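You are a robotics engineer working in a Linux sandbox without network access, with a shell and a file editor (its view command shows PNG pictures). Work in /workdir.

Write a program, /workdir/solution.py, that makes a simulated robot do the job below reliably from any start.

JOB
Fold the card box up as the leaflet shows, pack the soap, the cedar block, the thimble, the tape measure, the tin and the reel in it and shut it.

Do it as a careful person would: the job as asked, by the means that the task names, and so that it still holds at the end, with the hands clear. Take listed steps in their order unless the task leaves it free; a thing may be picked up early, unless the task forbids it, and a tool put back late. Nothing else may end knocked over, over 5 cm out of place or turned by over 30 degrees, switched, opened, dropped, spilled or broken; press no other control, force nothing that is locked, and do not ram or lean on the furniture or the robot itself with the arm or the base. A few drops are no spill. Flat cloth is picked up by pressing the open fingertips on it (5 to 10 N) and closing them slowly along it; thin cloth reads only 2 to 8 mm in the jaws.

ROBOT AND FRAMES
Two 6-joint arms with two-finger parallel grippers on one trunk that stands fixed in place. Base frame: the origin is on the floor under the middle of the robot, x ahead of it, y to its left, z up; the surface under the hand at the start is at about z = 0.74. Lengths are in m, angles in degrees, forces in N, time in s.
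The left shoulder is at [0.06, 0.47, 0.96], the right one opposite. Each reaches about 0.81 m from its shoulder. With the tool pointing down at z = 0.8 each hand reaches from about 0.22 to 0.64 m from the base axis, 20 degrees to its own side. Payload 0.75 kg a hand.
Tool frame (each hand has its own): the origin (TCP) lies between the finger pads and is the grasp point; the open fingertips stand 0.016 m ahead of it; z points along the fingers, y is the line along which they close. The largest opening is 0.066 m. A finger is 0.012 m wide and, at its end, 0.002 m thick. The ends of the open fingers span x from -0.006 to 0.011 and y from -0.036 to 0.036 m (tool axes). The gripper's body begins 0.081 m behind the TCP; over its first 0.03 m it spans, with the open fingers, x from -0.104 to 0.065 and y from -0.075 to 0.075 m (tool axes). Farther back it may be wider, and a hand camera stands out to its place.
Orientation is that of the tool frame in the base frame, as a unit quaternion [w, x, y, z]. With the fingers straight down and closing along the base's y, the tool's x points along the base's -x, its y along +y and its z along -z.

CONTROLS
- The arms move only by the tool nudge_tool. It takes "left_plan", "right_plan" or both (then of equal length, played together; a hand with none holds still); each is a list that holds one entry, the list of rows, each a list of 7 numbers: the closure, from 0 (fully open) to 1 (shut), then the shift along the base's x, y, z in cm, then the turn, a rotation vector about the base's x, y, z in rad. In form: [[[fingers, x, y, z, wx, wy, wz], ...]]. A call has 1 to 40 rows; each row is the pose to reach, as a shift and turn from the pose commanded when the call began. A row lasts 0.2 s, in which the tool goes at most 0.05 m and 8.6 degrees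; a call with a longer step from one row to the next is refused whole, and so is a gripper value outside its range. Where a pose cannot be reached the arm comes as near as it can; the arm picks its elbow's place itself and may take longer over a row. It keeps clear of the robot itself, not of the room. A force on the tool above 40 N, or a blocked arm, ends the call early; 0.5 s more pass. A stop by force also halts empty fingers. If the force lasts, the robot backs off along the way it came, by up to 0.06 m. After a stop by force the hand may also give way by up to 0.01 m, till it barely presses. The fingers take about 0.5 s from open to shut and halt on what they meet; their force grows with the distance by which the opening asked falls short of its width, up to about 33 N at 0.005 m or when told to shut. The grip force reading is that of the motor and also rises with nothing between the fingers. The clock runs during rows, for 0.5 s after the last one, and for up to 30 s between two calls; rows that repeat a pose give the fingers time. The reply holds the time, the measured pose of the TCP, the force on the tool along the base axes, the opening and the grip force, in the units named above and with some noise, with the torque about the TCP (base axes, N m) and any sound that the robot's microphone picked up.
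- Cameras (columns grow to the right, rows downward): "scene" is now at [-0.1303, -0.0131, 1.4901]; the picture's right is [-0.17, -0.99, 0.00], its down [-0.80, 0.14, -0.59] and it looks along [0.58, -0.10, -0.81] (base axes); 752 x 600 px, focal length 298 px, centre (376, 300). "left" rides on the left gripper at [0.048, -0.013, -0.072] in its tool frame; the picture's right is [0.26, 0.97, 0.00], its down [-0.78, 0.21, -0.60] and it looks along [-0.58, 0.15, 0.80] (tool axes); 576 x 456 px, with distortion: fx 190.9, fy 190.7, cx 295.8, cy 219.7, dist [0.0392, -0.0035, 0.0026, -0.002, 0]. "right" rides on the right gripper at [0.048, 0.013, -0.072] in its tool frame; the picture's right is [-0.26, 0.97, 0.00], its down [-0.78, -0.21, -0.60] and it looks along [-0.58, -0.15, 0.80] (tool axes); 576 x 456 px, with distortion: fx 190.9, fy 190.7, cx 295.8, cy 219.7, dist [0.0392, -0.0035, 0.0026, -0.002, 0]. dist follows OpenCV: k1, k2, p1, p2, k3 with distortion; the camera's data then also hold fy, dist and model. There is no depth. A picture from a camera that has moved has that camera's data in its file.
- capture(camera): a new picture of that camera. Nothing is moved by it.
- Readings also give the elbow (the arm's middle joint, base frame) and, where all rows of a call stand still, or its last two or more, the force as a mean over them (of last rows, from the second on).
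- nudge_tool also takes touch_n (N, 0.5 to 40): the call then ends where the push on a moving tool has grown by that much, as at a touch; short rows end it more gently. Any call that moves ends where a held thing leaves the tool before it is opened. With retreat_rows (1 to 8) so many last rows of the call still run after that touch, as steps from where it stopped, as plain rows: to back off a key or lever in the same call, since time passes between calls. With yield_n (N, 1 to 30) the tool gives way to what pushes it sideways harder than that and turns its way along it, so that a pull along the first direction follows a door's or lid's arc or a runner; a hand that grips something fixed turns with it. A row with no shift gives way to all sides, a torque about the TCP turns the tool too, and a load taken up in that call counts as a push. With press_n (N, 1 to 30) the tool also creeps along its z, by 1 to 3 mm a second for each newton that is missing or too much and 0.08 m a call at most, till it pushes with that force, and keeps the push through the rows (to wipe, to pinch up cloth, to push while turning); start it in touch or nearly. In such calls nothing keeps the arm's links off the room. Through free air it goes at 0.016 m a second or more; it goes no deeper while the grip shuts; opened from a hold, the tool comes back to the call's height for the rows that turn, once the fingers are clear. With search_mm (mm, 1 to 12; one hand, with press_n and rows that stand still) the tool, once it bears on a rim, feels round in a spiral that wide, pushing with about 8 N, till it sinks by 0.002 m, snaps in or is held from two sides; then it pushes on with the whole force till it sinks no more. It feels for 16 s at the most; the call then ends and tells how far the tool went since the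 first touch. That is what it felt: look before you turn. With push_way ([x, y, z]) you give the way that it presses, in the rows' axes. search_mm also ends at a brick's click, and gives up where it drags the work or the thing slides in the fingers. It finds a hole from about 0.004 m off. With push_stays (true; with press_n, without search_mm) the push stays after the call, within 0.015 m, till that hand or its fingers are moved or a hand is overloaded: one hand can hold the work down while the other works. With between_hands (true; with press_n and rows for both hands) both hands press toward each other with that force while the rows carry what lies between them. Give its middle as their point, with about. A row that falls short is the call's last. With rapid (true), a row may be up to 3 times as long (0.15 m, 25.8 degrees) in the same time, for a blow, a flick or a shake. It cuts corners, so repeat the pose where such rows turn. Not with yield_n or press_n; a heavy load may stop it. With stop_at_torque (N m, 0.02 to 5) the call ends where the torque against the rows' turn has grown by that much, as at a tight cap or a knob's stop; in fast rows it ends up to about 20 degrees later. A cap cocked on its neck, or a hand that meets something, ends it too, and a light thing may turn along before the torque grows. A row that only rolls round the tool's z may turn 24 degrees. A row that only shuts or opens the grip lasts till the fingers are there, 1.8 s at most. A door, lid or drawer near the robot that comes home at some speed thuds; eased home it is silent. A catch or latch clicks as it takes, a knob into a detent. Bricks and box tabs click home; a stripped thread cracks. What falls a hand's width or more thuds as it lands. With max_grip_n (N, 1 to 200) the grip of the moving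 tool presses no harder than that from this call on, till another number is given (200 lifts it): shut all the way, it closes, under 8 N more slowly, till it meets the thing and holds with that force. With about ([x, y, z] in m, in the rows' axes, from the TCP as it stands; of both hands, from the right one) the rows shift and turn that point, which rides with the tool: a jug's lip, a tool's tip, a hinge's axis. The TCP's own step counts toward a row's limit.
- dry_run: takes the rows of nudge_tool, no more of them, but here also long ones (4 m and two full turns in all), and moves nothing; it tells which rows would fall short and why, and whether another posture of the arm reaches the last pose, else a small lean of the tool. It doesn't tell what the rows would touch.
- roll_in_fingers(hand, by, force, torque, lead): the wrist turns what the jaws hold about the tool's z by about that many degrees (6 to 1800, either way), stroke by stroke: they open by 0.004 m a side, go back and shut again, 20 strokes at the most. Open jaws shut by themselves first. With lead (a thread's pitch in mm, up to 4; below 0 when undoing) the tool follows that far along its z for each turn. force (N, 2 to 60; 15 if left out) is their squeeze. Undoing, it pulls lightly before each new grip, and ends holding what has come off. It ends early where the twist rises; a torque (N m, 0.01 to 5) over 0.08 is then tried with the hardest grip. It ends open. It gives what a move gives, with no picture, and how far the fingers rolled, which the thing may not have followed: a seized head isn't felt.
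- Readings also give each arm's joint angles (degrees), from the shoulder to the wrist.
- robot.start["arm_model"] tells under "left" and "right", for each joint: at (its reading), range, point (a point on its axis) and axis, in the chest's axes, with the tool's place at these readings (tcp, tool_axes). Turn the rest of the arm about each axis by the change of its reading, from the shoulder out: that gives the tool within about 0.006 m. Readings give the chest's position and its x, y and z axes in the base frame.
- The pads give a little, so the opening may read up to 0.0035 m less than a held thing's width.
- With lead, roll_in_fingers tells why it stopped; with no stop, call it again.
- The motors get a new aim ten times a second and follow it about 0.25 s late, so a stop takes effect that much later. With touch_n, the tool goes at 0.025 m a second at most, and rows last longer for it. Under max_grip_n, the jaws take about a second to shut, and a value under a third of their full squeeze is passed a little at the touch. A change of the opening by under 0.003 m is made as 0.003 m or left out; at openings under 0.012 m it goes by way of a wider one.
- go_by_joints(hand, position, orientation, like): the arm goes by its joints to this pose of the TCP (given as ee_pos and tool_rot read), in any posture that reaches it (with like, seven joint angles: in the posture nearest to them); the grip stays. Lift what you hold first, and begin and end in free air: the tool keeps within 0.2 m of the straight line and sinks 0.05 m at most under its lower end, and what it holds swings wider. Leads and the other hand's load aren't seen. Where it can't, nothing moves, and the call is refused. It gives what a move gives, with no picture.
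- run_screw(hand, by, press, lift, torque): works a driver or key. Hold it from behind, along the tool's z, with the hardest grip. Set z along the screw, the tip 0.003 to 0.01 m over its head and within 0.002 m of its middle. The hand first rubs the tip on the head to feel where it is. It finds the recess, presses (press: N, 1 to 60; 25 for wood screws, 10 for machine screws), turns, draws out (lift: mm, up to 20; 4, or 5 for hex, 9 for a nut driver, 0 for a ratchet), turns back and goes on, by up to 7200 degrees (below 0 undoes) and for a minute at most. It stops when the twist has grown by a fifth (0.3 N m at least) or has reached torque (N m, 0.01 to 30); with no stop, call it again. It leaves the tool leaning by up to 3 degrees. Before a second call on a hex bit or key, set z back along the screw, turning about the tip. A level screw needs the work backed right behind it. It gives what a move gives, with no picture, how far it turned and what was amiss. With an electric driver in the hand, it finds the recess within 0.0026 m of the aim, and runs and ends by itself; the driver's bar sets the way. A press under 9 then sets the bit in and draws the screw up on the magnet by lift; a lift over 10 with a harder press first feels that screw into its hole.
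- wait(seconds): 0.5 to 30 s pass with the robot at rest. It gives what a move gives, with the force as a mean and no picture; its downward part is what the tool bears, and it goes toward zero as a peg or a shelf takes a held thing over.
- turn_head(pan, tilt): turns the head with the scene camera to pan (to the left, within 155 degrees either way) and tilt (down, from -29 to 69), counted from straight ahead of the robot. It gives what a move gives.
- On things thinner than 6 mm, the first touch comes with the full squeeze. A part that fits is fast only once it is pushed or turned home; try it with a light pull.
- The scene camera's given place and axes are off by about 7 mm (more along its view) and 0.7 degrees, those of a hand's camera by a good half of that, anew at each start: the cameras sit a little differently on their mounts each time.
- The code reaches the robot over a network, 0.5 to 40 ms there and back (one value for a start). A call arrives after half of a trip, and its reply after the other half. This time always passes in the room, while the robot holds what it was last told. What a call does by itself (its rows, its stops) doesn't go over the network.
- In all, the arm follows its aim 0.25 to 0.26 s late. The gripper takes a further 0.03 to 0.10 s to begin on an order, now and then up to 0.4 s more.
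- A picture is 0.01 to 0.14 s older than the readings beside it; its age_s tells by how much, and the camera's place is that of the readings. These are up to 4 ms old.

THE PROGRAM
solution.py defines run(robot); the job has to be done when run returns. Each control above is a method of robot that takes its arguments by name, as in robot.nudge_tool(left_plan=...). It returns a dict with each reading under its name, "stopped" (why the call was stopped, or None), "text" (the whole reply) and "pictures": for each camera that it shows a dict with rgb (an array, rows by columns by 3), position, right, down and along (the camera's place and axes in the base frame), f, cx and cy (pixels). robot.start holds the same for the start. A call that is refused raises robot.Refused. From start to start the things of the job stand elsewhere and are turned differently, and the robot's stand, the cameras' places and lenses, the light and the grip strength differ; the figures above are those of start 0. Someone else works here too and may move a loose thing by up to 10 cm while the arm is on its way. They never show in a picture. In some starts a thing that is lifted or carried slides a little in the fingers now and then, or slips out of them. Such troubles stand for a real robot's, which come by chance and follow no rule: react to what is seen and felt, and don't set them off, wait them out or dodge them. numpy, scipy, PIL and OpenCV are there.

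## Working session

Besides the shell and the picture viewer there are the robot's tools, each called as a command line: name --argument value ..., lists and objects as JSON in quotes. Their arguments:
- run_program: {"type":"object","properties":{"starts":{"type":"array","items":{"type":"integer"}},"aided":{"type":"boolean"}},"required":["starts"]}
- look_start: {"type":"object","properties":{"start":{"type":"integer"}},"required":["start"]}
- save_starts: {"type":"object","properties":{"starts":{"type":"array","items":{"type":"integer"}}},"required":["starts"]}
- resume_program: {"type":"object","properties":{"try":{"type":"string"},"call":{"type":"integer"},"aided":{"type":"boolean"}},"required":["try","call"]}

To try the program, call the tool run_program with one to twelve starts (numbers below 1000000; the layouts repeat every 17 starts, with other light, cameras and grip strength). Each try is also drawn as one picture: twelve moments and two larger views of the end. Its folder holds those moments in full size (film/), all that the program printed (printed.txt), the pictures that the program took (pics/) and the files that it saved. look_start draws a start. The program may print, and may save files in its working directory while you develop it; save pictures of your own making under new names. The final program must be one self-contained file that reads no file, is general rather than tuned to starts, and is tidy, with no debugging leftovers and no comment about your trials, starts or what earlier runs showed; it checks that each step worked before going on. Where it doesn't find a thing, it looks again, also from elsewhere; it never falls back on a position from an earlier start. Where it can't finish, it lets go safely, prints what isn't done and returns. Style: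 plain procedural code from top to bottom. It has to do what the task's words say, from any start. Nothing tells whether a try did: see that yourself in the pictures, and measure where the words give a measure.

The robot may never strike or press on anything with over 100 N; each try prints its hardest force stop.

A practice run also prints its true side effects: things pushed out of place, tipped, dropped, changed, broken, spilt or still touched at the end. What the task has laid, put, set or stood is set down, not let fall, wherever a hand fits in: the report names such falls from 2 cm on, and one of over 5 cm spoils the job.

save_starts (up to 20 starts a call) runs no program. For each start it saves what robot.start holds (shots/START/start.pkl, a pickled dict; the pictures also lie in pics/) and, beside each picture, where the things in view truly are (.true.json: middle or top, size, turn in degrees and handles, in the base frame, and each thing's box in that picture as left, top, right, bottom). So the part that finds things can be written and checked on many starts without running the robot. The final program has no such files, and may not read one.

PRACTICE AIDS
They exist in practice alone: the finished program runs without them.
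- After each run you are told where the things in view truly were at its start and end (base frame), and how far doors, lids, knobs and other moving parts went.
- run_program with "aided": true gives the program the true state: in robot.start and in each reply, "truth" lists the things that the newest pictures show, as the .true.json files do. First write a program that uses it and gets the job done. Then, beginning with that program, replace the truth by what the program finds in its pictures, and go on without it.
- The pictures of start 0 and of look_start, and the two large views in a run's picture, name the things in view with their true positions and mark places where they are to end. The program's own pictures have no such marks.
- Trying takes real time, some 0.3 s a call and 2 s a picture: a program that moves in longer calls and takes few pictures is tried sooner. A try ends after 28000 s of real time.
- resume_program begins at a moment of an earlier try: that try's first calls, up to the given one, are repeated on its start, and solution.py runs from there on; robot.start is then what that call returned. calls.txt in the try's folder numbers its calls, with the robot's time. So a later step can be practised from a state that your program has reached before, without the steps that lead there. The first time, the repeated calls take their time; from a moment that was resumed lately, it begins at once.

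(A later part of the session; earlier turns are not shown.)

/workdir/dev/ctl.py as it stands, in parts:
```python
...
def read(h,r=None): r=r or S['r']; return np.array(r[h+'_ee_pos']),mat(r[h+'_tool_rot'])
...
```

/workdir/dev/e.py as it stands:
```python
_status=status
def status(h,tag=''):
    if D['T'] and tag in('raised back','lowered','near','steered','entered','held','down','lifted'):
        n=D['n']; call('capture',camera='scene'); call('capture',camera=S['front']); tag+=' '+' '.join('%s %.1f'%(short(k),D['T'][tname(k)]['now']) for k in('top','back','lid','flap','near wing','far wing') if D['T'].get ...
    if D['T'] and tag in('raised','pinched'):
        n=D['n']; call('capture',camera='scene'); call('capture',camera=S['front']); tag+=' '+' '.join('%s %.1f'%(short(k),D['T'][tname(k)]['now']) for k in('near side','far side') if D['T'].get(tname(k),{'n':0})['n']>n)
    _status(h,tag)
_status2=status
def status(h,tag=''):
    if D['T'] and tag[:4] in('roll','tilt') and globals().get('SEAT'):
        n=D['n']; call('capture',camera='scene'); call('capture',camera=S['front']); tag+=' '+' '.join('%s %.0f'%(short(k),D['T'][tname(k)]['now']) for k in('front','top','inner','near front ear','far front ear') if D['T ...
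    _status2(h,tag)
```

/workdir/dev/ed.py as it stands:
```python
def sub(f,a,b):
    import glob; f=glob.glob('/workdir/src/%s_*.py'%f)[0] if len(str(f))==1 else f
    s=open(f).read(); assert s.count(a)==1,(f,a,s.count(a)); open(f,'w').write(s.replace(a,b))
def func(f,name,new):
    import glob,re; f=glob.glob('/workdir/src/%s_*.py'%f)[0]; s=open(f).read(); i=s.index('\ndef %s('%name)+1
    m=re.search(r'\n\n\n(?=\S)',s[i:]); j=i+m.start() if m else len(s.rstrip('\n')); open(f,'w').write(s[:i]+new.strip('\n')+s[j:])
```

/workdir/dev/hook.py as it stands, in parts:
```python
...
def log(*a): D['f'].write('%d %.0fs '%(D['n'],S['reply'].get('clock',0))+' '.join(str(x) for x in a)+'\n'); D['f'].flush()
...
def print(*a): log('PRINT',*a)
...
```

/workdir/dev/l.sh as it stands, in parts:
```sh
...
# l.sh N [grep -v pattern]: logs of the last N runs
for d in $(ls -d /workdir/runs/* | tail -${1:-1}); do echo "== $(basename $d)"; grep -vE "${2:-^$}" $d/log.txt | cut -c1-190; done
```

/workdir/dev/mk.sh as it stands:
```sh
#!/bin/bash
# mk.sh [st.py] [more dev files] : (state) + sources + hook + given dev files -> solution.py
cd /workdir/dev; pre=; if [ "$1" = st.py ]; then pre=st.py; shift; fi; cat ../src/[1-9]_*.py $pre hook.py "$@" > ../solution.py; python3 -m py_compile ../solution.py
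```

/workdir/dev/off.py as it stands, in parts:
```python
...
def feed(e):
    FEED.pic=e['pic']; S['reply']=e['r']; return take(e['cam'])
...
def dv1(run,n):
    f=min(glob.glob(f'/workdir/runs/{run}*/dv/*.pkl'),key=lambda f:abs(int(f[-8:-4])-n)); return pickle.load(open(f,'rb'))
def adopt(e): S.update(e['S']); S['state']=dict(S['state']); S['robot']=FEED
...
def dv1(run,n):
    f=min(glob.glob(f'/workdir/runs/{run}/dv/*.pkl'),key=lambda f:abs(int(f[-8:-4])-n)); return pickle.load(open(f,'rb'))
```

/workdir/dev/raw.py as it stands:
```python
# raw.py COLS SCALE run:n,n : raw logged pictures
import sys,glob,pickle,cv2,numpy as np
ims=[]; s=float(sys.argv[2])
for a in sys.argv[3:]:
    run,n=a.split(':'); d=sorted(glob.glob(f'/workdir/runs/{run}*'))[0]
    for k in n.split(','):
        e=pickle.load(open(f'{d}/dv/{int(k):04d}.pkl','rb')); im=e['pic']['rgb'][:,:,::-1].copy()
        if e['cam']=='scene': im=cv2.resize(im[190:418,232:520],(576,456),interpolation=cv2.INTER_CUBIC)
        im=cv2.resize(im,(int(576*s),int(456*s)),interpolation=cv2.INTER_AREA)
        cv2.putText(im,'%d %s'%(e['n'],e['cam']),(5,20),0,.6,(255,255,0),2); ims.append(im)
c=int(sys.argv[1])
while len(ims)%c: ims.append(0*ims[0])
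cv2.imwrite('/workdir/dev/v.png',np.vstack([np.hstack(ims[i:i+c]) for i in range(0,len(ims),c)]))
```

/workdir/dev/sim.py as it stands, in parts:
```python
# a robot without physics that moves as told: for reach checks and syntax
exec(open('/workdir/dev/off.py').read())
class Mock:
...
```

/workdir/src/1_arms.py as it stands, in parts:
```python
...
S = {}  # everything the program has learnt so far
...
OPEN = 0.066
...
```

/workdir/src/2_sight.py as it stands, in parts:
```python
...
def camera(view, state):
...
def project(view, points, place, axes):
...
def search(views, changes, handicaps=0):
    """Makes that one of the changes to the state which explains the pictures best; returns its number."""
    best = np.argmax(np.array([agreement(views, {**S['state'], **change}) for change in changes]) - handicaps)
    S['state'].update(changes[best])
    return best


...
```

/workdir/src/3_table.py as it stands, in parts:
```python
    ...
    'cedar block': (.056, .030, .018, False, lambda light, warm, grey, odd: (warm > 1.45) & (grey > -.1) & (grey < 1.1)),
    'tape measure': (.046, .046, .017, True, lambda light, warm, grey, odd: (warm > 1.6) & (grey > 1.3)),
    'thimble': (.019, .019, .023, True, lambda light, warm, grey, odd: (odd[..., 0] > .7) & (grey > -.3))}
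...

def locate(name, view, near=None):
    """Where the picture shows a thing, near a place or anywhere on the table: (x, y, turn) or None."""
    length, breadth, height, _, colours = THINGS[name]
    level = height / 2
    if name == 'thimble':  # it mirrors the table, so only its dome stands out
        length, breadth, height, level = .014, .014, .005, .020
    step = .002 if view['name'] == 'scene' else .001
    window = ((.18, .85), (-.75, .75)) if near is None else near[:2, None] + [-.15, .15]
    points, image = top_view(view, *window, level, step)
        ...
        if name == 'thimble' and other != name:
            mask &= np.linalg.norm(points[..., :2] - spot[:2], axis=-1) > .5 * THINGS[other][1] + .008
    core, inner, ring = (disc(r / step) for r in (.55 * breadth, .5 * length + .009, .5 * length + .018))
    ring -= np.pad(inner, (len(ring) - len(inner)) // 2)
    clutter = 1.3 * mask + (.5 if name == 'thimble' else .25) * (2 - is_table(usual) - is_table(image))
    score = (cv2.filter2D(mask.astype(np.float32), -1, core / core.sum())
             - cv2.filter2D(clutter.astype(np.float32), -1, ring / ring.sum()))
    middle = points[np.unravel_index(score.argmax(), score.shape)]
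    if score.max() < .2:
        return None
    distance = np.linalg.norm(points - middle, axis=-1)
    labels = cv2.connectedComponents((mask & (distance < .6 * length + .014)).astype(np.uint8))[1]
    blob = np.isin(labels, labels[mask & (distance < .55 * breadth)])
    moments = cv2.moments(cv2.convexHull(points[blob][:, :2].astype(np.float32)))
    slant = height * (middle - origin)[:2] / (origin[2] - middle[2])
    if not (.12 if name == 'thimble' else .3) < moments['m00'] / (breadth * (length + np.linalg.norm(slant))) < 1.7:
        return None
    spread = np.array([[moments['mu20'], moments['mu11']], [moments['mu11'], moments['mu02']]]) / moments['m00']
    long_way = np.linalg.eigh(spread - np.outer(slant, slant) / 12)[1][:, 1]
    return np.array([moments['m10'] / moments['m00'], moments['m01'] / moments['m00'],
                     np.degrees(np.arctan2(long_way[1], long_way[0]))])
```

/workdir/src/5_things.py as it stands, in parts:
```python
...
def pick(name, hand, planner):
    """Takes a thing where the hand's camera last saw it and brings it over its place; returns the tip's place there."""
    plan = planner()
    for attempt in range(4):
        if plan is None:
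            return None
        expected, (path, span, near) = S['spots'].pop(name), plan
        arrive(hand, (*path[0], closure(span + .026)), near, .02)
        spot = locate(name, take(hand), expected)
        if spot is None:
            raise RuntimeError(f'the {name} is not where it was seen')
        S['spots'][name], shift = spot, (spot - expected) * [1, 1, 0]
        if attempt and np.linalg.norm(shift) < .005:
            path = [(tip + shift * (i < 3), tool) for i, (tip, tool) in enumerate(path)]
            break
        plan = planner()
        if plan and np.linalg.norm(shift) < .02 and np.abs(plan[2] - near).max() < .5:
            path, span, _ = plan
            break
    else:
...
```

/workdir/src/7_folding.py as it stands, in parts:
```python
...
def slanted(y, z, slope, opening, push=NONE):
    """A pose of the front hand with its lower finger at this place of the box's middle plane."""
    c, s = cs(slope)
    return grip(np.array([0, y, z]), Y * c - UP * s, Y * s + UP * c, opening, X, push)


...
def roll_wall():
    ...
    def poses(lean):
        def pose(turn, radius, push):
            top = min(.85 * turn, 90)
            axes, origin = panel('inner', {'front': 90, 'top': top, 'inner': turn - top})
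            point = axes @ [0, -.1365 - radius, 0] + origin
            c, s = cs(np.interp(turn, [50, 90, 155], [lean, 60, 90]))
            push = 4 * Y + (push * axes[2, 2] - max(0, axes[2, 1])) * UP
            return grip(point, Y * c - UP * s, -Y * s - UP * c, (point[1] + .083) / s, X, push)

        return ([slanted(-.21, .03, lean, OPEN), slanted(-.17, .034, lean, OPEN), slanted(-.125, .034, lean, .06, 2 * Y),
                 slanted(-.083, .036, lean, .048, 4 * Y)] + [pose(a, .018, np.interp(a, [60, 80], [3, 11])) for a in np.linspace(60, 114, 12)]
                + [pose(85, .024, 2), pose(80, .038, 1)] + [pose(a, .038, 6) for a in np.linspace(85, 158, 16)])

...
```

```bash
cd /workdir && python3 dev/raw.py 2 1 097_start4:205,217; cat dev/off.py | head -40
```

```text
# offline helpers: load the sources, feed logged pictures
import sys,glob,pickle,time,json,numpy as np
np.set_printoptions(precision=3,suppress=True,linewidth=200)
for f in sorted(glob.glob('/workdir/src/[1-9]_*.py')): exec(compile(open(f).read(),f,'exec'))
class Feed:
    class Refused(Exception): pass
    def capture(s,camera): return dict(text='',pictures={camera:s.pic})
FEED=Feed()
def fresh():
    S.clear(); S.update(robot=FEED,clicks=0,tint={},mounts={},spots={},front='left',edge=.24,leaflet=.68,state={**{n:0. for n in CREASES},**{k:np.zeros(6) for k in('left','right','left mount','right mount','scene mount')},'pose':np.array([.4,0,0.])})
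def feed(e):
    FEED.pic=e['pic']; S['reply']=e['r']; return take(e['cam'])
TN={'front':'front wall','top':'wall top','inner':'inner wall','back':'back wall','lid':'lid','flap':'lid flap'}
def tname(n):
    if n in TN: return 'card box '+TN[n]
    near='right' if S['front']=='left' else 'left'
    return 'card box '+n.replace('near',near).replace('far',OTHER[near]).replace('wing','lid wing')
def truestate(T,st):
    st=dict(st); b=T['card box']; m=SIDE[S['front']]
    st['pose']=np.array([b['centre'][0],m*b['centre'][1],m*((b['yaw']+(0 if m>0 else 180))%360-180)])
    for n in CREASES:
        if tname(n) in T: st[n]=T[tname(n)]['now']
    return st
def draw(view,pic,state,scale=1):
    im=(255*(pic['rgb']/255.)**.75).astype(np.uint8); im=cv2.resize(im,None,fx=scale,fy=scale,interpolation=cv2.INTER_CUBIC); e=visible_edges(view,state)
    for p,f in zip(e['pixel'],e['free']): cv2.circle(im,tuple(((p+.5)*scale-.5).round().astype(int).tolist()),1,(255,0,0) if f else (0,80,255),-1)
    return im
def sheet(ims,cols,size=(576,456)):
    ims=[cv2.resize(i,size,interpolation=cv2.INTER_AREA) for i in ims]; ims+=[0*ims[0]]*(-len(ims)%cols)
    cv2.imwrite('/workdir/dev/v.png',np.vstack([np.hstack(ims[k:k+cols]) for k in range(0,len(ims),cols)])[...,::-1])
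def load(run): return pickle.load(open(glob.glob(f'/workdir/runs/{run}*/log.pkl')[0],'rb'))
def dv(run): return [pickle.load(open(f,'rb')) for f in sorted(glob.glob(f'/workdir/runs/{run}*/dv/*.pkl'))]
def dv1(run,n):
    f=min(glob.glob(f'/workdir/runs/{run}*/dv/*.pkl'),key=lambda f:abs(int(f[-8:-4])-n)); return pickle.load(open(f,'rb'))
def adopt(e): S.update(e['S']); S['state']=dict(S['state']); S['robot']=FEED
def dv(run): return [pickle.load(open(f,'rb')) for f in sorted(glob.glob(f'/workdir/runs/{run}/dv/*.pkl'))]
def dv1(run,n):
    f=min(glob.glob(f'/workdir/runs/{run}/dv/*.pkl'),key=lambda f:abs(int(f[-8:-4])-n)); return pickle.load(open(f,'rb'))
```

View /workdir/dev/v.png

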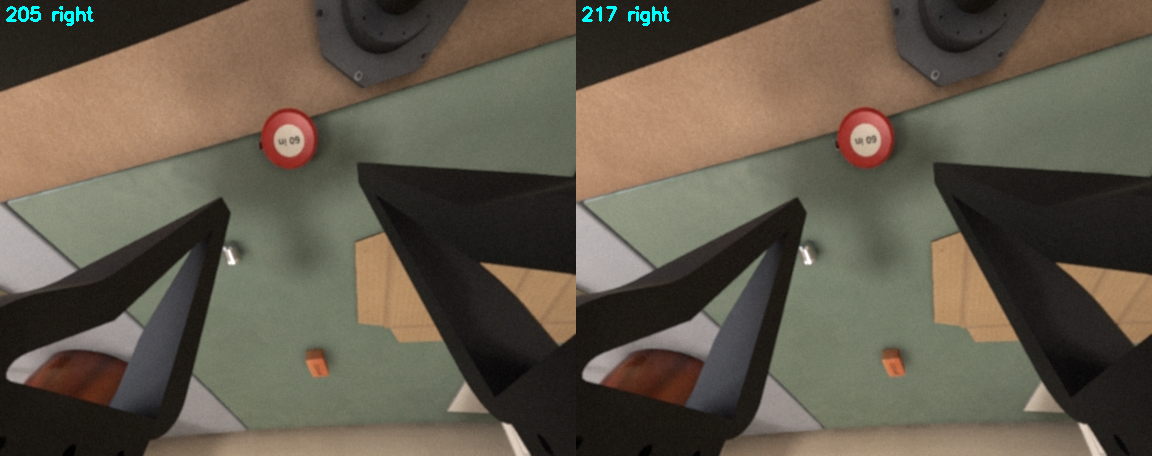

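```bash
cd /workdir && cat > dev/t.py <<'EOF'
exec(open('/workdir/dev/off.py').read())
import inspect
src=open('/workdir/src/3_table.py').read(); src=src[src.index('def locate'):].replace("    if score.max() < .2:","    print(name,'score',score.max(),middle, 'mask',mask.sum()); G['mask']=mask; G['image']=image\n    if score.max() < .2:"); G={}
exec(src)
for n in (191,205,217):
    e=dv1('097_start4',n); adopt(e); v=feed(e); print(locate('tape measure',v,np.array([.26,-.35,0])))
    print(G['image'][150:175:4,150], S['edge'])
EOF
python3 dev/t.py; ls dev/*.py | xargs grep -l "locate(" | head
```

```text
tape measure score 0.61197007 [ 0.321 -0.375  0.748] mask 1227
[ 0.322 -0.375 97.994]
[[ 5.003 -0.022  0.242]
 [ 4.992 -0.026  0.18 ]
 [ 5.044 -0.017  0.275]
 [ 5.032 -0.023  0.281]
 [ 5.026  0.     0.315]
 [ 5.     0.002  0.301]
 [ 4.928 -0.017  0.264]] 0.24300000000000005
tape measure score 0.17915969 [ 0.259 -0.349  0.748] mask 755
None
[[ 5.245  0.336  0.517]
 [ 5.223  0.397  0.551]
 [ 4.58   2.403  2.252]
 [ 4.458  3.072  2.726]
 [ 4.369  2.274  1.815]
 [ 4.349  0.084 -0.001]
 [ 4.411  0.047  0.038]] 0.24300000000000005
tape measure score 0.1779033 [ 0.258 -0.349  0.748] mask 753
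None
[[ 5.257  0.34   0.502]
 [ 5.229  0.411  0.609]
 [ 4.566  2.483  2.343]
 [ 4.459  3.052  2.686]
 [ 4.351  2.096  1.656]
 [ 4.365  0.089 -0.006]
 [ 4.437  0.062 -0.129]] 0.24300000000000005
dev/drop.py
dev/hook.py
dev/m5.py
dev/m_all.py
dev/m_dbg.py
dev/t.py
```

```bash
cd /workdir && python3 - <<'EOF'
exec(open('dev/ed.py').read())
sub(5,"""        if spot is None:
            raise RuntimeError(f'the {name} is not where it was seen')
""","""        if spot is None and S['troubles'] < 2:
            raise RuntimeError(f'the {name} is not where it was seen')
        spot = expected if spot is None else spot
""")
EOF
dev/mk.sh e.py; cat > dev/sum.py <<'EOF'
# sum.py N : short summary of the last N runs: per step time, retries and notable lines
import sys,glob,re
for d in sorted(glob.glob('/workdir/runs/*'))[-int(sys.argv[1]):]:
    L=open(d+'/log.txt').read().split('\n'); print('==',d.split('/')[-1]); t0=0; o=[]; last=''
    for l in L:
        w=l.split()
        if len(w)<3: continue
        if w[2]=='look' and '|' in l and l.split('|')[1].strip(): last=l.split('|')[1].strip()
        if w[2]=='MARK':
            t=int(w[1][:-1]); name=' '.join(w[3:]); o.append('%s@%s %ds%s'%(name.replace('fold_','').replace('near','n').replace('far','f').replace('pack ',''),w[0],t-t0,' ['+last+']' if last and not name.startswith('pack') else '')); t0=t; last=''
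        elif re.search('PRINT|REFUSED|thud|crack|passed its limit|blocked',l): o.append('\n   * '+l[:170]+'\n  ')
        elif w[2]=='raised' and w[3]!='back': o.append('(%s %s)'%(w[3],w[4]))
        elif w[2]=='tilt' and w[3]=='0': o.append('(c)')
        elif w[2]=='lifted': o.append('(%s)'%' '.join(w[3:w.index('box')]))
    print('; '.join(o))
EOF
```

```text
(no output)
```

run_program --starts '[20,21,26,28]' --aided true

```text
start 20: the program ran to its end; ended at 1283 s after 779 calls; force stops 0; side effects: none; picture: runs/098_start20/film.png
truly, at the start (base frame, m): card box middle [0.461, 0.038, 0.741], turned 170.0 degrees; soap middle [0.327, 0.25, 0.75], turned 178.0 degrees; card box inside top [0.461, 0.036, 0.743], turned 170.0 degrees; cedar block middle [0.466, -0.359, 0.749], turned 149.0 degrees; thimble middle [0.665, -0.249, 0.751], turned 0.0 degrees; tape measure middle [0.3, -0.329, 0.748], turned 110.0 degrees; tin middle [0.578, 0.314, 0.749], turned -100.0 degrees; reel middle [0.5, 0.265, 0.752], turned -121.0 degrees; card box right lid wing middle [0.317, -0.15, 0.741], turned to 0.0 degrees (shut 90.0, open 0.0); card box right back ear middle [0.325, -0.045, 0.741], turned to 0.0 degrees (shut 90.0, open 0.0); card box lid middle [0.426, -0.165, 0.741], turned to 0.0 degrees (shut 90.0, open 0.0); card box back wall middle [0.443, -0.066, 0.741], turned to -0.0 degrees (shut 90.0, open 0.0); card box lid flap middle [0.41, -0.26, 0.741], turned to 0.0 degrees (shut 90.0, open 0.0); card box right side middle [0.342, 0.058, 0.741], turned to 0.0 degrees (shut 90.0, open 0.0); card box left lid wing middle [0.535, -0.187, 0.741], turned to 0.0 degrees (shut 90.0, open 0.0); card box right front ear middle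 [0.36, 0.164, 0.741], turned to -0.0 degrees (shut 90.0, open 0.0)
truly, at the end (base frame, m): card box middle [0.402, -0.002, 0.741], turned -180.0 degrees
truly, parts that move: card box right lid wing turns from 90 (shut) to 0 (open) degrees: 0 at the start, -0.1 to 163.5 on the way, 94.5 at the end; card box right back ear turns from 90 (shut) to 0 (open) degrees: 0 at the start, 0 to 143.2 on the way, 90 at the end; card box lid turns from 90 (shut) to 0 (open) degrees: 0 at the start, -0.4 to 94.9 on the way, 94.9 at the end; card box back wall turns from 90 (shut) to 0 (open) degrees: -0 at the start, -0.1 to 90.5 on the way, 87.6 at the end; card box lid flap turns from 90 (shut) to 0 (open) degrees: 0 at the start, -26.6 to 105.7 on the way, 84.8 at the end; card box right side turns from 90 (shut) to 0 (open) degrees: 0 at the start, 0 to 131.2 on the way, 89.9 at the end; card box left lid wing turns from 90 (shut) to 0 (open) degrees: 0 at the start, 0 to 165.8 on the way, 97 at the end; card box right front ear turns from 90 (shut) to 0 (open) degrees: -0 at the start, -0 to 148.7 on the way, 89.6 at the end

start 21: the program ran to its end; ended at 1213 s after 732 calls; force stops 0; side effects: none; picture: runs/098_start21/film.png
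truly, at the start (base frame, m): card box middle [0.477, 0.011, 0.741], turned 175.0 degrees; soap middle [0.321, 0.267, 0.75], turned -178.0 degrees; card box inside top [0.477, 0.01, 0.743], turned 175.0 degrees; cedar block middle [0.607, -0.363, 0.749], turned 130.0 degrees; thimble middle [0.281, -0.293, 0.751], turned -144.0 degrees; tape measure middle [0.32, -0.374, 0.748], turned -85.0 degrees; tin middle [0.627, 0.255, 0.749], turned -8.0 degrees; reel middle [0.524, 0.27, 0.752], turned 6.0 degrees; card box right front ear middle [0.366, 0.128, 0.741], turned to -0.0 degrees (shut 90.0, open 0.0); card box right side middle [0.357, 0.021, 0.741], turned to 0.0 degrees (shut 90.0, open 0.0); card box right lid wing middle [0.35, -0.188, 0.741], turned to 0.0 degrees (shut 90.0, open 0.0); card box right back ear middle [0.349, -0.084, 0.741], turned to 0.0 degrees (shut 90.0, open 0.0); card box front wall middle [0.486, 0.117, 0.741], turned to -0.0 degrees (shut 90.0, open 0.0); card box wall top middle [0.488, 0.144, 0.741], turned to -0.0 degrees (shut 90.0, open 0.0); card box inner wall middle [0.49, 0.171, 0.741], turned to 0.0 degrees (shut 90.0, open 0.0); card box lid middle [0.461, -0.194, 0.741], turned to 0.0 degrees (shut 90.0, open 0.0)
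truly, at the end (base frame, m): card box middle [0.398, 0.01, 0.741], turned -179.0 degrees
truly, parts that move: card box right front ear turns from 90 (shut) to 0 (open) degrees: -0 at the start, -0 to 149.7 on the way, 89.9 at the end; card box right side turns from 90 (shut) to 0 (open) degrees: 0 at the start, 0 to 133.2 on the way, 90.3 at the end; card box right lid wing turns from 90 (shut) to 0 (open) degrees: 0 at the start, -0.1 to 164.9 on the way, 98.2 at the end; card box right back ear turns from 90 (shut) to 0 (open) degrees: 0 at the start, 0 to 146.5 on the way, 90 at the end; card box front wall turns from 90 (shut) to 0 (open) degrees: -0 at the start, -0 to 91.5 on the way, 89.4 at the end; card box wall top turns from 90 (shut) to 0 (open) degrees: -0 at the start, -0 to 98.7 on the way, 85.5 at the end; card box inner wall turns from 90 (shut) to 0 (open) degrees: 0 at the start, -1.9 to 108.2 on the way, 93.6 at the end; card box lid turns from 90 (shut) to 0 (open) degrees: 0 at the start, -0.6 to 94.6 on the way, 94.6 at the end

start 26: the program ran to its end; ended at 1262 s after 814 calls; force stops 0; side effects: none; picture: runs/098_start26/film.png
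truly, at the start (base frame, m): card box middle [0.477, -0.007, 0.741], turned 171.0 degrees; soap middle [0.47, 0.279, 0.75], turned -73.0 degrees; card box inside top [0.476, -0.009, 0.743], turned 171.0 degrees; cedar block middle [0.652, -0.227, 0.749], turned 110.0 degrees; thimble middle [0.511, -0.423, 0.751], turned 9.0 degrees; tape measure middle [0.599, -0.387, 0.748], turned 6.0 degrees; tin middle [0.652, 0.231, 0.749], turned 102.0 degrees; reel middle [0.55, 0.23, 0.752], turned 82.0 degrees; card box right front ear middle [0.374, 0.117, 0.741], turned to -0.0 degrees (shut 90.0, open 0.0); card box right side middle [0.357, 0.011, 0.741], turned to 0.0 degrees (shut 90.0, open 0.0); card box right lid wing middle [0.335, -0.197, 0.741], turned to 0.0 degrees (shut 90.0, open 0.0); card box front wall middle [0.493, 0.097, 0.741], turned to -0.0 degrees (shut 90.0, open 0.0); card box right back ear middle [0.342, -0.093, 0.741], turned to 0.0 degrees (shut 90.0, open 0.0); card box wall top middle [0.497, 0.124, 0.741], turned to -0.0 degrees (shut 90.0, open 0.0); card box inner wall middle [0.501, 0.151, 0.741], turned to -0.0 degrees (shut 90.0, open 0.0); card box lid middle [0.445, -0.211, 0.741], turned to -0.0 degrees (shut 90.0, open 0.0)
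truly, at the end (base frame, m): card box middle [0.437, 0.008, 0.741], turned -180.0 degrees
truly, parts that move: card box right front ear turns from 90 (shut) to 0 (open) degrees: -0 at the start, -0 to 147.9 on the way, 89.6 at the end; card box right side turns from 90 (shut) to 0 (open) degrees: 0 at the start, 0 to 133.1 on the way, 89.7 at the end; card box right lid wing turns from 90 (shut) to 0 (open) degrees: 0 at the start, -0.1 to 163.2 on the way, 97 at the end; card box front wall turns from 90 (shut) to 0 (open) degrees: -0 at the start, -0 to 91.4 on the way, 89.4 at the end; card box right back ear turns from 90 (shut) to 0 (open) degrees: 0 at the start, 0 to 145.3 on the way, 90 at the end; card box wall top turns from 90 (shut) to 0 (open) degrees: -0 at the start, -0 to 98.3 on the way, 88.3 at the end; card box inner wall turns from 90 (shut) to 0 (open) degrees: -0 at the start, -2.1 to 110.2 on the way, 90.9 at the end; card box lid turns from 90 (shut) to 0 (open) degrees: -0 at the start, -0.4 to 94.9 on the way, 94.9 at the end

start 28: the program ran to its end; ended at 895 s after 568 calls; force stops 0; side effects: none; picture: runs/098_start28/film.png
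truly, at the start (base frame, m): card box middle [0.443, -0.026, 0.741], turned -3.0 degrees; soap middle [0.574, 0.424, 0.75], turned 90.0 degrees; card box inside top [0.443, -0.025, 0.743], turned -3.0 degrees; cedar block middle [0.349, -0.341, 0.749], turned 111.0 degrees; thimble middle [0.63, -0.059, 0.751], turned -50.0 degrees; tape measure middle [0.63, -0.293, 0.748], turned -177.0 degrees; tin middle [0.736, 0.34, 0.749], turned 35.0 degrees; reel middle [0.529, 0.333, 0.752], turned -7.0 degrees; card box left lid wing middle [0.345, 0.189, 0.741], turned to 0.0 degrees (shut 90.0, open 0.0); card box left back ear middle [0.329, 0.086, 0.741], turned to 0.0 degrees (shut 90.0, open 0.0); card box left front ear middle [0.316, -0.126, 0.741], turned to -0.0 degrees (shut 90.0, open 0.0); card box wall top middle [0.435, -0.159, 0.741], turned to -0.0 degrees (shut 90.0, open 0.0); card box front wall middle [0.436, -0.132, 0.741], turned to -0.0 degrees (shut 90.0, open 0.0); card box inner wall middle [0.433, -0.186, 0.741], turned to 0.0 degrees (shut 90.0, open 0.0); card box lid middle [0.455, 0.18, 0.741], turned to 0.0 degrees (shut 90.0, open 0.0); card box left side middle [0.322, -0.019, 0.741], turned to 0.0 degrees (shut 90.0, open 0.0)
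truly, at the end (base frame, m): card box middle [0.45, 0.038, 0.742], turned 15.0 degrees; soap middle [0.574, 0.424, 0.75], turned 90.0 degrees; card box inside top [0.45, 0.04, 0.743], turned 15.0 degrees; cedar block middle [0.35, -0.401, 0.749], turned 180.0 degrees; thimble middle [0.514, -0.4, 0.751], turned 85.0 degrees; tape measure middle [0.631, -0.4, 0.748], turned -174.0 degrees; tin middle [0.736, 0.34, 0.749], turned 35.0 degrees; reel middle [0.476, 0.404, 0.752], turned -8.0 degrees; card box lid flap middle [0.374, 0.331, 0.742], turned to 0.0 degrees (shut 90.0, open 0.0); card box lid middle [0.398, 0.238, 0.741], turned to 0.0 degrees (shut 90.0, open 0.0); card box right lid wing middle [0.504, 0.268, 0.742], turned to 0.1 degrees (shut 90.0, open 0.0); card box left lid wing middle [0.29, 0.213, 0.742], turned to 0.3 degrees (shut 90.0, open 0.0)
truly, parts that move: card box left lid wing turns from 90 (shut) to 0 (open) degrees: 0 at the start, 0 to 0.3 on the way, 0.3 at the end; card box left back ear turns from 90 (shut) to 0 (open) degrees: 0 at the start, 0 to 145.8 on the way, 86.7 at the end; card box left front ear turns from 90 (shut) to 0 (open) degrees: -0 at the start, -0 to 144.8 on the way, 86.1 at the end; card box wall top turns from 90 (shut) to 0 (open) degrees: -0 at the start, -2 to 14.6 on the way, 1.6 at the end; card box front wall turns from 90 (shut) to 0 (open) degrees: -0 at the start, -0 to 90.6 on the way, 51.3 at the end; card box inner wall turns from 90 (shut) to 0 (open) degrees: 0 at the start, 0 to 18.3 on the way, 3.9 at the end; card box lid turns from 90 (shut) to 0 (open) degrees: 0 at the start, 0 to 0 on the way, 0 at the end; card box left side turns from 90 (shut) to 0 (open) degrees: 0 at the start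, 0 to 131 on the way, 78.1 at the end
```

```bash
cd /workdir; python3 dev/sum.py 4 | cut -c1-1500; sed -n '/MARK fold_ear far front/,$p' runs/098_start28/log.txt | cut -c1-200 | head -40
```

```text
== 098_start20
calibrate@28 32s; 
   * 61 87s PRINT clear table: the tin is not in the fingers
  ; 
   * 98 145s PRINT clear table: the thimble is not where it was seen
  ; clear_table@125 149s; (nS 41.1); side n@207 117s [nS 95(78)]; (fS 39.3); side f@294 128s [nS 95(77) fS 81(80)]; ear n back ear@336 60s [nS 70(70) nBE 87(85)]; ear f back ear@350 31s [fS 75(72) fBE 90(87)]; ear n front ear@371 38s [nS 69(70) nFE 85(89)]; ear f front ear@388 33s [fS 75(73) fFE 87(87)]; front@416 53s [front 49(51) inner 13(3)]; (c); (c); (c); roll_wall@465 90s [front 90(90) inner 109(99)]; raise_lid@495 60s [back 44(44) lid 13(13)]; bend_wing n wing@514 41s [back 44(44) lid 9(10) flap -8(-13) nW 87?]; squeeze_wing n wing@531 38s [back 42(42) lid 10(11) nW 94?]; bend_wing f wing@558 49s [back 42(43) lid 11? flap -11(-13) fW 86?]; squeeze_wing f wing@574 38s [back 42(43) lid 13(12) fW 97?]; bend_flap@598 46s [back 22? lid 12(12) flap 67(61)]; place_box@613 20s; soap@627 25s; reel@644 26s; tin@659 25s; cedar block@681 35s; tape measure@695 23s; thimble@716 31s; (top 82.7 back 87.6 lid 94.9 flap 84.8); shut_lid@778 90s [back 85(88) lid 99(95)]; 
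   * 778 1278s PRINT The box is folded, packed and shut.
  
== 098_start21
calibrate@28 32s; clear_table@93 106s; (nS 42.4); side n@176 127s [nS 78(79)]; (fS 40.1); side f@261 126s [fS 82(80)]; ear n back ear@305 62s [nS 71(71) nBE 89(87)]; ear f back ear@318 29s [fS 77(73) fBE 90(86)]; ear n front ear@343 43s [nS 71(71) nFE 86(89)]; ear f front ear@359 32s [fS 75(73) fFE 85(88)]; front@388 54s [front 51(51) top 0(6) inner 10(3)]; (c); (c); roll_wall@417 53s [front 89(90) inner 108(99)]; raise_lid@448 61s [back 45(44) lid 13(13)]; bend_wing n wing@469 41s [back 43(44) lid 10? flap -11(-12) nW 88?]; squeeze_wing n wing@487 39s [back 37(39) lid 14(12) nW 98?]; bend_wing f wing@515 50s [back 39? lid 15(10) flap -13(-12) fW 85?]; squeeze_wing f wing@531 38s [back 38(43) lid 19? fW 96?]; bend_flap@552 45s [back 18? lid 15(12) flap 64(61)]; place_box@568 19s; soap@586 28s; reel@603 26s; tin@622 28s; cedar block@641 29s; tape measure@657 26s; thimble@671 24s; (top 85.5 back 87.9 lid 94.6 flap 85.2); shut_lid@731 90s [top 80(86) inner 99(94) back 85(88) lid 101(95)]; 
   * 731 1208s PRINT The box is folded, packed and shut.
  
== 098_start26
calibrate@28 31s; clear_table@98 103s; (nS 41.6); side n@177 124s [nS 80(79)]; (fS 38.5); 
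   * 244 343s PRINT fold side far: the box has moved
  ; side f@301 164s [fS 82(80)]; ear n back ear@341 57s [nS 70(71) nBE 90(87)]; ear f back ear@358 32s [fS 77(73) fBE 88(87)]; ear n front ear@380 39s [nS 70(71) nFE 89(88)]; ear f front ear@395 30s [fS 75(72) fFE 85(88)]; front@446 72s [front 52(51) top 0(10) inner 10(1)]; (c); (c); roll_wall@473 50s [front 89(90) inner 105(99)]; raise_lid@503 57s [back 43(44) lid 15?]; bend_wing n wing@525 42s [back 43(44) lid 13? flap -11(-13) nW 89(88)]; squeeze_wing n wing@541 36s [back 38(39) lid 13(12) nW 95(97)]; bend_wing f wing@582 59s [back 39? lid 16(11) flap -17(-13) fW 84?]; squeeze_wing f wing@600 38s [back 38(43) lid 18? fW 96?]; bend_flap@636 53s [back 16? lid 18(12) flap 63?]; place_box@651 19s [back 16(21)]; soap@669 32s; reel@686 26s; tin@702 26s; cedar block@719 28s; tape measure@737 25s; thimble@751 24s; (top 88.3 back 87.6 lid 94.9 flap 84.8); shut_lid@813 90s [top 80(88) inner 99(91) back 83(88) lid 95(95)]; 
   * 813 1257s PRINT The box is folded, packed and shut.
  
== 098_start28
calibrate@28 32s; 
   * 75 99s PRINT clear table: the tape measure is not in the fingers
  ; 
   * 89 117s PRINT clear table: the thimble is not where it was seen
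  ; clear_table@137 152s; (nS 41.6); side n@218 121s [nS 78(78)]; (fS 37.9); side f@308 128s [fS 82(80)]; ear n back ear@357 64s [nS 68(69) nBE 88(87)]; ear f back ear@374 32s [fS 75(72) fBE 89(88)]; ear n front ear@399 46s [nS 70(71) nFE 87(86)]; ear f front ear@415 32s [fS 75(73) fFE 89(87)]; front@443 53s [front 50(51) inner 9(5)]; (c); (c); (c); (c); (c); (c); 
   * 563 882s PRINT Not done: "roll wall" and the steps after it.  Packed: nothing.
  
415 607s MARK fold_ear far front ear
417 612s    chose clamp 40
421 617s look l 0.89 0.413 0.021 1.1 err -5 2 0.1 | 
423 621s    chose fold_front 45
427 624s look r 0.93 0.416 0.018 0.6 err -5 -2 0.6 | 
434 636s    front gripped r tip [   2.5 -133.7    8.8] err [2.5 6.3 1.8] F [-0.  4.  2.] w 0.0024 f 25.1
443 660s look r 0.77 0.421 0.017 -0.2 err -4 1 -0.2 | front 50(51) inner 9(5)
443 660s MARK fold_front
444 663s    chose roll_wall 42
448 666s look r 0.91 0.419 0.016 -0.0 err -6 -1 -0.0 | 
454 676s    roll up r tip [  0.2 -65.   57.5] err [0.2 2.  3.6] F [ 2. -5.  0.] w 0.0475 f 1.7
455 679s    roll prebent r tip [  6.3 -73.2  29. ] err [  6.3  -3.  -10.2] F [ 1. -5.  1.] w 0.0277 f 1.3
457 686s    roll back r tip [  6.6 -59.7  39.8] err [ 6.6  0.7 -4.8] F [ 1. -3. -1.] w 0.0554 f 1.5
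458 690s    roll end r tip [  2.3 -68.2  15.1] err [2.3 2.7 0.2] F [ 3. -6.  2.] w 0.0246 f 1.8
459 692s    tilt 0 r tip [ -1.3 -74.6  14. ] err [-3.6 -6.3 -1. ] F [ 3. -7.  2.] w 0.0024 f 25.0
465 698s look r 0.68 0.428 0.010 -3.6 err -4 0 0.4 | front 44(51) top 45(1) inner 51(4)
466 702s    chose roll_wall 42
470 706s look r 0.81 0.426 0.009 -3.2 err -6 -1 0.8 | front 44(51) top 45(1) inner 51(4)
473 713s    roll up r tip [  0.7 -65.   56.2] err [0.7 1.9 2.3] F [ 2. -4.  3.] w 0.0482 f 0.9
474 715s    ! stopped in row 4 (right hand): the held thing left the tool; the commanded pose is now the measured one
477 719s    roll prebent r tip [  8.9 -72.4  27.3] err [  8.9  -2.2 -11.9] F [ 3. -4.  0.] w 0.0275 f 0.7
479 726s    roll back r tip [  6.8 -58.2  38.6] err [ 6.8  2.3 -6.1] F [-0. -3. -0.] w 0.0557 f 1.7
480 730s    roll end r tip [  4.1 -66.4  14.8] err [ 4.1  4.6 -0.1] F [ 2. -5.  1.] w 0.0249 f 0.9
481 731s    tilt 0 r tip [  1.3 -72.   14.2] err [-2.8 -5.7 -0.6] F [ 2. -6.  3.] w 0.0024 f 24.9
487 737s look r 0.69 0.430 0.002 -5.8 err -3 0 0.2 | front 45(51) top 45(2) inner 49(4)
488 741s    chose roll_wall 42
492 744s look r 0.83 0.429 0.002 -5.5 err -4 1 0.5 | front 45(51) top 45(2) inner 49(4)
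494 751s    roll up r tip [ -2.4 -60.8  66.1] err [-2.4  6.2 12.3] F [ 4. -7. 10.] w 0.0466 f 0.0
495 754s    roll prebent r tip [  8.  -71.5  27.8] err [  8.   -1.3 -11.4] F [ 2. -4.  0.] w 0.0277 f 0.8
497 762s    roll back r tip [  7.2 -57.4  39.1] err [ 7.2  3.  -5.6] F [ 1. -4. -3.] w 0.0552 f 1.4
498 765s    roll end r tip [  3.5 -65.3  15. ] err [3.5 5.7 0.1] F [ 3. -4.  2.] w 0.0242 f 0.9
499 767s    tilt 0 r tip [  0.7 -70.6  13.4] err [-2.8 -5.3 -1.6] F [-0. -2.  8.] w 0.0024 f 24.8
505 773s look r 0.66 0.433 -0.007 -7.9 err -4 0 0.1 | front 46(51) top 45(2) inner 47(4)
506 777s    chose roll_wall 42
510 780s look r 0.84 0.431 -0.008 -7.3 err -5 1 0.7 | front 46(51) top 45(2) inner 47(4)
512 787s    roll up r tip [  0.  -63.6  56.8] err [0.  3.4 3. ] F [ 3. -3. -0.] w 0.0473 f 1.3
513 790s    roll prebent r tip [  7.8 -71.3  26.1] err [  7.8  -1.  -13. ] F [ 4. -5.  2.] w 0.0279 f 0.9
515 797s    roll back r tip [  5.2 -57.3  38.7] err [ 5.2  3.1 -6. ] F [-1. -3. -1.] w 0.0554 f 1.7
516 801s    roll end r tip [  3.8 -64.3  14. ] err [ 3.8  6.6 -0.9] F [ 4. -5.  1.] w 0.0244 f 1.8
517 803s    tilt 0 r tip [  1.1 -69.8  13.8] err [-2.7 -5.5 -0.2] F [ 3. -6.  4.] w 0.0024 f 24.9
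```

```bash
cd /workdir && python3 - <<'EOF'
exec(open('dev/ed.py').read())
sub(7,"[slanted(-.21, .03, lean, OPEN), slanted(-.17, .034, lean, OPEN), slanted(","[slanted(-.21, .022, lean, .05), slanted(-.16, .024, lean, .05), slanted(")
EOF
grep -E "locate (tin|thimble)|PRINT clear" runs/098_start20/log.txt | head -14 | cut -c1-130;  grep -E "locate (tape|thimble)|PRINT clear" runs/098_start28/log.txt | head -14 | cut -c1-130; for s in 20 21 26; do sed -n '/MARK fold_front/,/MARK roll_wall/p' runs/098_start$s/log.txt | grep -vE "chose|MARK" | cut -c1-130; done; sed -n '/MARK fold_ear far front/,/MARK fold_front/p' runs/098_start26/log.txt | cut -c1-130
```

```text
29 32s locate thimble scene [ 0.24  -0.319 89.293] err [-424.9  -69.9]   
57 78s locate tin left [  0.574   0.319 112.754] err [-4.4  4.5]   
61 87s PRINT clear table: the tin is not in the fingers
71 98s locate thimble scene [  0.659  -0.242 145.09 ] err [-6.3  6.7]   
98 145s locate thimble right None  [0.665, -0.249, 0.751] 
98 145s PRINT clear table: the thimble is not where it was seen
107 154s locate thimble scene [  0.659  -0.242 151.533] err [-6.2  6.6]   
110 160s locate thimble right None  [0.665, -0.249, 0.751] 
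125 181s locate thimble scene [  0.618  -0.399 145.757] err [-4.3  7.5]   
613 1023s locate thimble scene [   0.618   -0.4   -171.665] err [-4.1  6.8]   
647 1077s locate tin left [  0.597   0.382 101.97 ] err [-4.7  4.3]   
698 1161s locate thimble right [ 0.624 -0.402 92.25 ] err [2.  5.5]   
29 32s locate tape measure scene [ 0.621 -0.291 76.705] err [-9.2  2.3]   
29 32s locate thimble scene [   0.621   -0.062 -173.987] err [-8.5 -3.3]   
64 83s locate tape measure right [   0.628   -0.293 -174.217] err [-2.2 -0.3]   
68 89s locate tape measure right [   0.626   -0.293 -172.434] err [-3.7  0.4]   
75 99s PRINT clear table: the tape measure is not in the fingers
86 112s locate tape measure scene [ 0.669 -0.319 68.084] err [-10.5   1.9]   
86 112s locate thimble scene [   0.623   -0.062 -179.177] err [-7.4 -3.4]   
89 117s locate thimble right None  [0.63, -0.059, 0.751] 
89 117s PRINT clear table: the thimble is not where it was seen
98 129s locate tape measure scene [ 0.67  -0.319 71.254] err [-10.5   2.3]   
98 129s locate thimble scene [  0.622  -0.063 177.287] err [-8.4 -3.8]   
101 133s locate tape measure right [  0.677  -0.323 174.347] err [-3.  -1.6]   
120 158s locate thimble right None  [0.63, -0.059, 0.751] 
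137 184s locate tape measure scene [ 0.622 -0.397 68.885] err [-9.2  3.2]   
421 647s look l 0.94 0.420 0.021 -0.7 err -2 5 0.3 | inner 13(3)
424 654s    roll up l tip [ -0.4 -64.2  60.8] err [-0.4  2.7  7. ] F [ 5. -8.  8.] w 0.049 f 4.5
425 656s    ! stopped in row 4 (left hand): the held thing left the tool; the commanded pose is now the measured one
428 660s    roll prebent l tip [  6.4 -73.9  28.1] err [  6.4  -3.7 -11.1] F [ 2. -3.  0.] w 0.0276 f 1.0
430 668s    roll back l tip [  6.8 -59.9  39.3] err [ 6.8  0.5 -5.4] F [ 3. -3.  0.] w 0.0552 f 2.0
431 672s    roll end l tip [  2.4 -68.3  13.8] err [ 2.4  2.6 -1.1] F [ 2. -7.  2.] w 0.0248 f 1.7
432 673s    tilt 0 l tip [ -1.8 -74.   13.7] err [-4.2 -5.7 -0. ] F [ 2. -6.  4.] w 0.0025 f 28.8
438 679s look l 0.89 0.423 0.014 -4.4 err -3 3 0.6 | front 51(52) top 45(8) inner 54(3)
443 686s look l 0.92 0.423 0.013 -3.6 err -2 3 0.4 | top 45(8) inner 54(3)
445 692s    roll up l tip [ -5.  -70.4  56.9] err [-5.  -3.5  3.1] F [ 2. -7.  2.] w 0.049 f 0.1
446 695s    roll prebent l tip [ -2.5 -64.   44.6] err [-2.5  6.2  5.5] F [-1. -1. 10.] w 0.0285 f 4.0
448 702s    roll back l tip [  3.6 -55.9  47. ] err [3.6 4.5 2.3] F [ 1. -3.  3.] w 0.0549 f 1.4
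449 707s    ! stopped in row 17 (left hand): the held thing left the tool; the commanded pose is now the measured one
451 708s    roll end l tip [  2.  -64.4  19.9] err [2.  6.5 5. ] F [ 4. -7.  8.] w 0.0254 f 4.1
452 710s    tilt 0 l tip [  1.7 -65.7  19.7] err [-0.3 -1.3 -0.1] F [ 4. -6.  3.] w 0.0205 f 29.3
453 712s    tilt -13 l tip [  1.7 -67.4  22.2] err [-0.  -1.6  2.4] F [-1. -1.  3.] w 0.0183 f 22.3
454 714s    tilt 7 l tip [  1.7 -66.5  20.9] err [ 0.   0.9 -1.2] F [ 4. -4. 13.] w 0.0205 f 27.2
456 718s    roll anew l tip [  5.  -62.2  16.3] err [ 5.   4.1 -3.7] F [-3.  2.  0.] w 0.0335 f 0.4
457 719s    tilt 0 l tip [  4.1 -66.8  15.3] err [-0.9 -4.6 -1.1] F [ 2. -4.  5.] w 0.0201 f 29.4
458 721s    tilt -13 l tip [  3.5 -71.2  16.3] err [-0.6 -4.4  1. ] F [-3. -0.  2.] w 0.0121 f 29.2
459 724s    ! heard: click, click
459 724s    tilt 10 l tip [  3.7 -73.9  13.8] err [ 0.2 -2.7 -2.6] F [ 5. -8. 17.] w 0.0109 f 28.4
465 731s look l 0.97 0.422 0.010 -5.3 err -4 6 0.7 | front 90(90) inner 109(99)
393 617s look l 0.93 0.415 0.023 0.1 err 2 -0 0.1 | top 0(6) inner 10(3)
399 626s    roll up l tip [ -9.5 -73.3  56.2] err [-9.5 -6.4  2.4] F [ 0. -7.  1.] w 0.0489 f 0.1
400 630s    roll prebent l tip [ -5.9 -64.3  44.7] err [-5.9  5.9  5.5] F [-2.  0.  8.] w 0.027 f 2.2
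402 637s    roll back l tip [  3.4 -55.   47.6] err [3.4 5.4 2.9] F [-0. -2.  2.] w 0.0554 f 0.6
403 641s    roll end l tip [  2.3 -65.   20.8] err [2.3 6.  5.9] F [ 5. -7.  9.] w 0.0246 f 5.8
404 642s    tilt 0 l tip [  1.8 -66.4  20.7] err [-0.5 -1.4 -0. ] F [ 2. -5. -1.] w 0.0205 f 32.4
405 644s    tilt -13 l tip [  1.6 -68.4  22.7] err [-0.3 -2.   2. ] F [-1. -1.  2.] w 0.0178 f 24.6
406 647s    tilt 7 l tip [  1.8 -68.   22. ] err [ 0.2  0.4 -0.7] F [ 4. -5. 12.] w 0.02 f 31.1
408 650s    roll anew l tip [  3.5 -64.   18.1] err [ 3.5  2.7 -1.9] F [-2.  1.  0.] w 0.0311 f 1.0
409 652s    tilt 0 l tip [  2.8 -68.   17.6] err [-0.7 -4.  -0.5] F [ 2. -5.  5.] w 0.0194 f 32.2
410 654s    tilt -13 l tip [  2.4 -72.5  18.4] err [-0.4 -4.5  0.7] F [-2. -0.  3.] w 0.0119 f 33.0
411 657s    ! heard: click, click
411 657s    tilt 10 l tip [  2.2 -75.4  16.5] err [-0.2 -2.9 -1.9] F [ 6. -9. 18.] w 0.0105 f 32.4
417 664s look l 0.96 0.422 0.020 -1.8 err 3 1 -0.8 | front 89(90) inner 108(99)
451 657s look l 0.94 0.448 0.019 0.8 err 5 -7 -0.2 | top 0(10) inner 10(1)
453 663s    roll up l tip [ -8.5 -73.3  56.2] err [-8.5 -6.4  2.4] F [ 2. -8.  2.] w 0.0476 f 0.0
454 667s    roll prebent l tip [ -3.2 -65.1  43.9] err [-3.2  5.1  4.8] F [-0. -2. 10.] w 0.0281 f 5.1
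456 674s    roll back l tip [  3.5 -56.5  46.8] err [3.5 3.9 2.1] F [-0. -3.  1.] w 0.0553 f 0.9
457 678s    ! stopped in row 17 (left hand): the held thing left the tool; the commanded pose is now the measured one
459 680s    roll end l tip [  2.4 -66.9  20.2] err [2.4 4.  5.3] F [ 4. -8.  8.] w 0.0234 f 5.7
460 681s    tilt 0 l tip [  2.6 -68.3  20.3] err [ 0.2 -1.4  0.2] F [ 2. -4. -3.] w 0.02 f 31.4
461 683s    tilt -13 l tip [  2.  -70.   22.4] err [-0.7 -1.7  2. ] F [-2.  1.  0.] w 0.0177 f 24.0
462 686s    tilt 7 l tip [  2.7 -69.9  21.9] err [ 0.8  0.1 -0.5] F [ 5. -6. 13.] w 0.0195 f 29.9
464 689s    roll anew l tip [  3.5 -66.   17.5] err [ 3.5  1.7 -2.5] F [-3.  2.  2.] w 0.0289 f 1.7
465 691s    tilt 0 l tip [  2.6 -69.3  17.6] err [-0.9 -3.2  0.1] F [-2. -2.  2.] w 0.0185 f 33.2
466 693s    tilt -13 l tip [  2.1 -73.6  19.1] err [-0.4 -4.3  1.6] F [-3.  1.  2.] w 0.012 f 33.5
467 696s    ! heard: click, click
467 696s    tilt 10 l tip [  1.8 -76.3  16.5] err [-0.4 -2.7 -2.7] F [ 4. -8. 18.] w 0.0103 f 33.3
473 702s look l 0.94 0.452 0.015 -1.3 err 3 -6 -0.3 | front 89(90) inner 105(99)
395 580s MARK fold_ear far front ear
395 580s    chose pin 25
399 584s look l 0.94 0.412 0.023 1.8 err 6 -6 -0.2 | 
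403 589s    chose pin 25
407 594s look r 0.96 0.410 0.023 1.9 err 4 -6 -0.1 | 
413 598s look lr 0.88 0.440 0.019 0.9 err 4 -6 -0.1 | 
416 604s    chose clamp 40
420 606s look r 0.88 0.441 0.019 1.0 err 5 -6 -0.0 | 
426 612s    chose fold_front 45
430 616s look l 0.96 0.445 0.019 1.0 err 6 -8 -0.0 | 
437 628s    front gripped l tip [   3.1 -134.     8.5] err [3.1 6.  1.5] F [-2.  2.  2.] w 0.0029 f 19.9
446 652s look l 0.93 0.446 0.018 0.4 err 3 -8 -0.6 | front 52(51) top 0(10) inner 10(1)
446 652s MARK fold_front
```

```bash
cd /workdir && cat > dev/t.py <<'EOF'
exec(open('/workdir/dev/off.py').read())
src=open('/workdir/src/3_table.py').read(); src=src[src.index('def locate'):].replace("    if score.max() < .2:","    print(name,'score %.2f'%score.max(),middle, 'mask',mask.sum()); G.update(mask=mask,image=image,points=points,odd=odd)\n    if score.max() < .2:").replace("    slant = height","    print('area',moments['m00']/(breadth*length))\n    slant = height"); G={}
exec(src); ims=[]
for run,n,p in (('098_start20',98,(.659,-.242)),('098_start20',110,(.659,-.242)),('098_start28',89,(.622,-.062)),('098_start28',120,(.622,-.062)),('098_start20',698,(.618,-.4))):
    e=dv1(run,n); adopt(e); v=feed(e); print(locate('thimble',v,np.array([*p,0])))
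    px=project(v,np.array([[*p,.752]]),*camera(v,S['state']))[0].astype(int); rgb=e['pic']['rgb']; print(px)
    ims.append(np.vstack([cv2.resize(rgb,(330,260)),cv2.resize(rgb[max(0,px[1]-30):px[1]+30,px[0]-38:px[0]+38],(330,260),interpolation=0),cv2.resize(np.dstack([G['mask'][120:180,112:188]*255]*3).astype(np.uint8),(330,260),interpolation=0)]))
cv2.imwrite('/workdir/dev/v.png',np.hstack(ims)[...,::-1])
EOF
python3 dev/t.py
```

```text
thimble score 0.94 [ 0.618 -0.202  0.76 ] mask 3798
area 3.487245575505939
None
[291 153]
thimble score 0.92 [ 0.616 -0.201  0.76 ] mask 3812
area 3.71173559707113
None
[292 151]
thimble score 0.80 [ 0.608 -0.099  0.76 ] mask 2050
area 1.9566321255902037
None
[297 156]
thimble score 0.79 [ 0.608 -0.103  0.76 ] mask 1989
area 1.9744884855284957
None
[295 154]
thimble score 0.86 [ 0.624 -0.402  0.76 ] mask 4200
area 0.6658167443734136
[ 0.624 -0.402 89.941]
[294 144]
```

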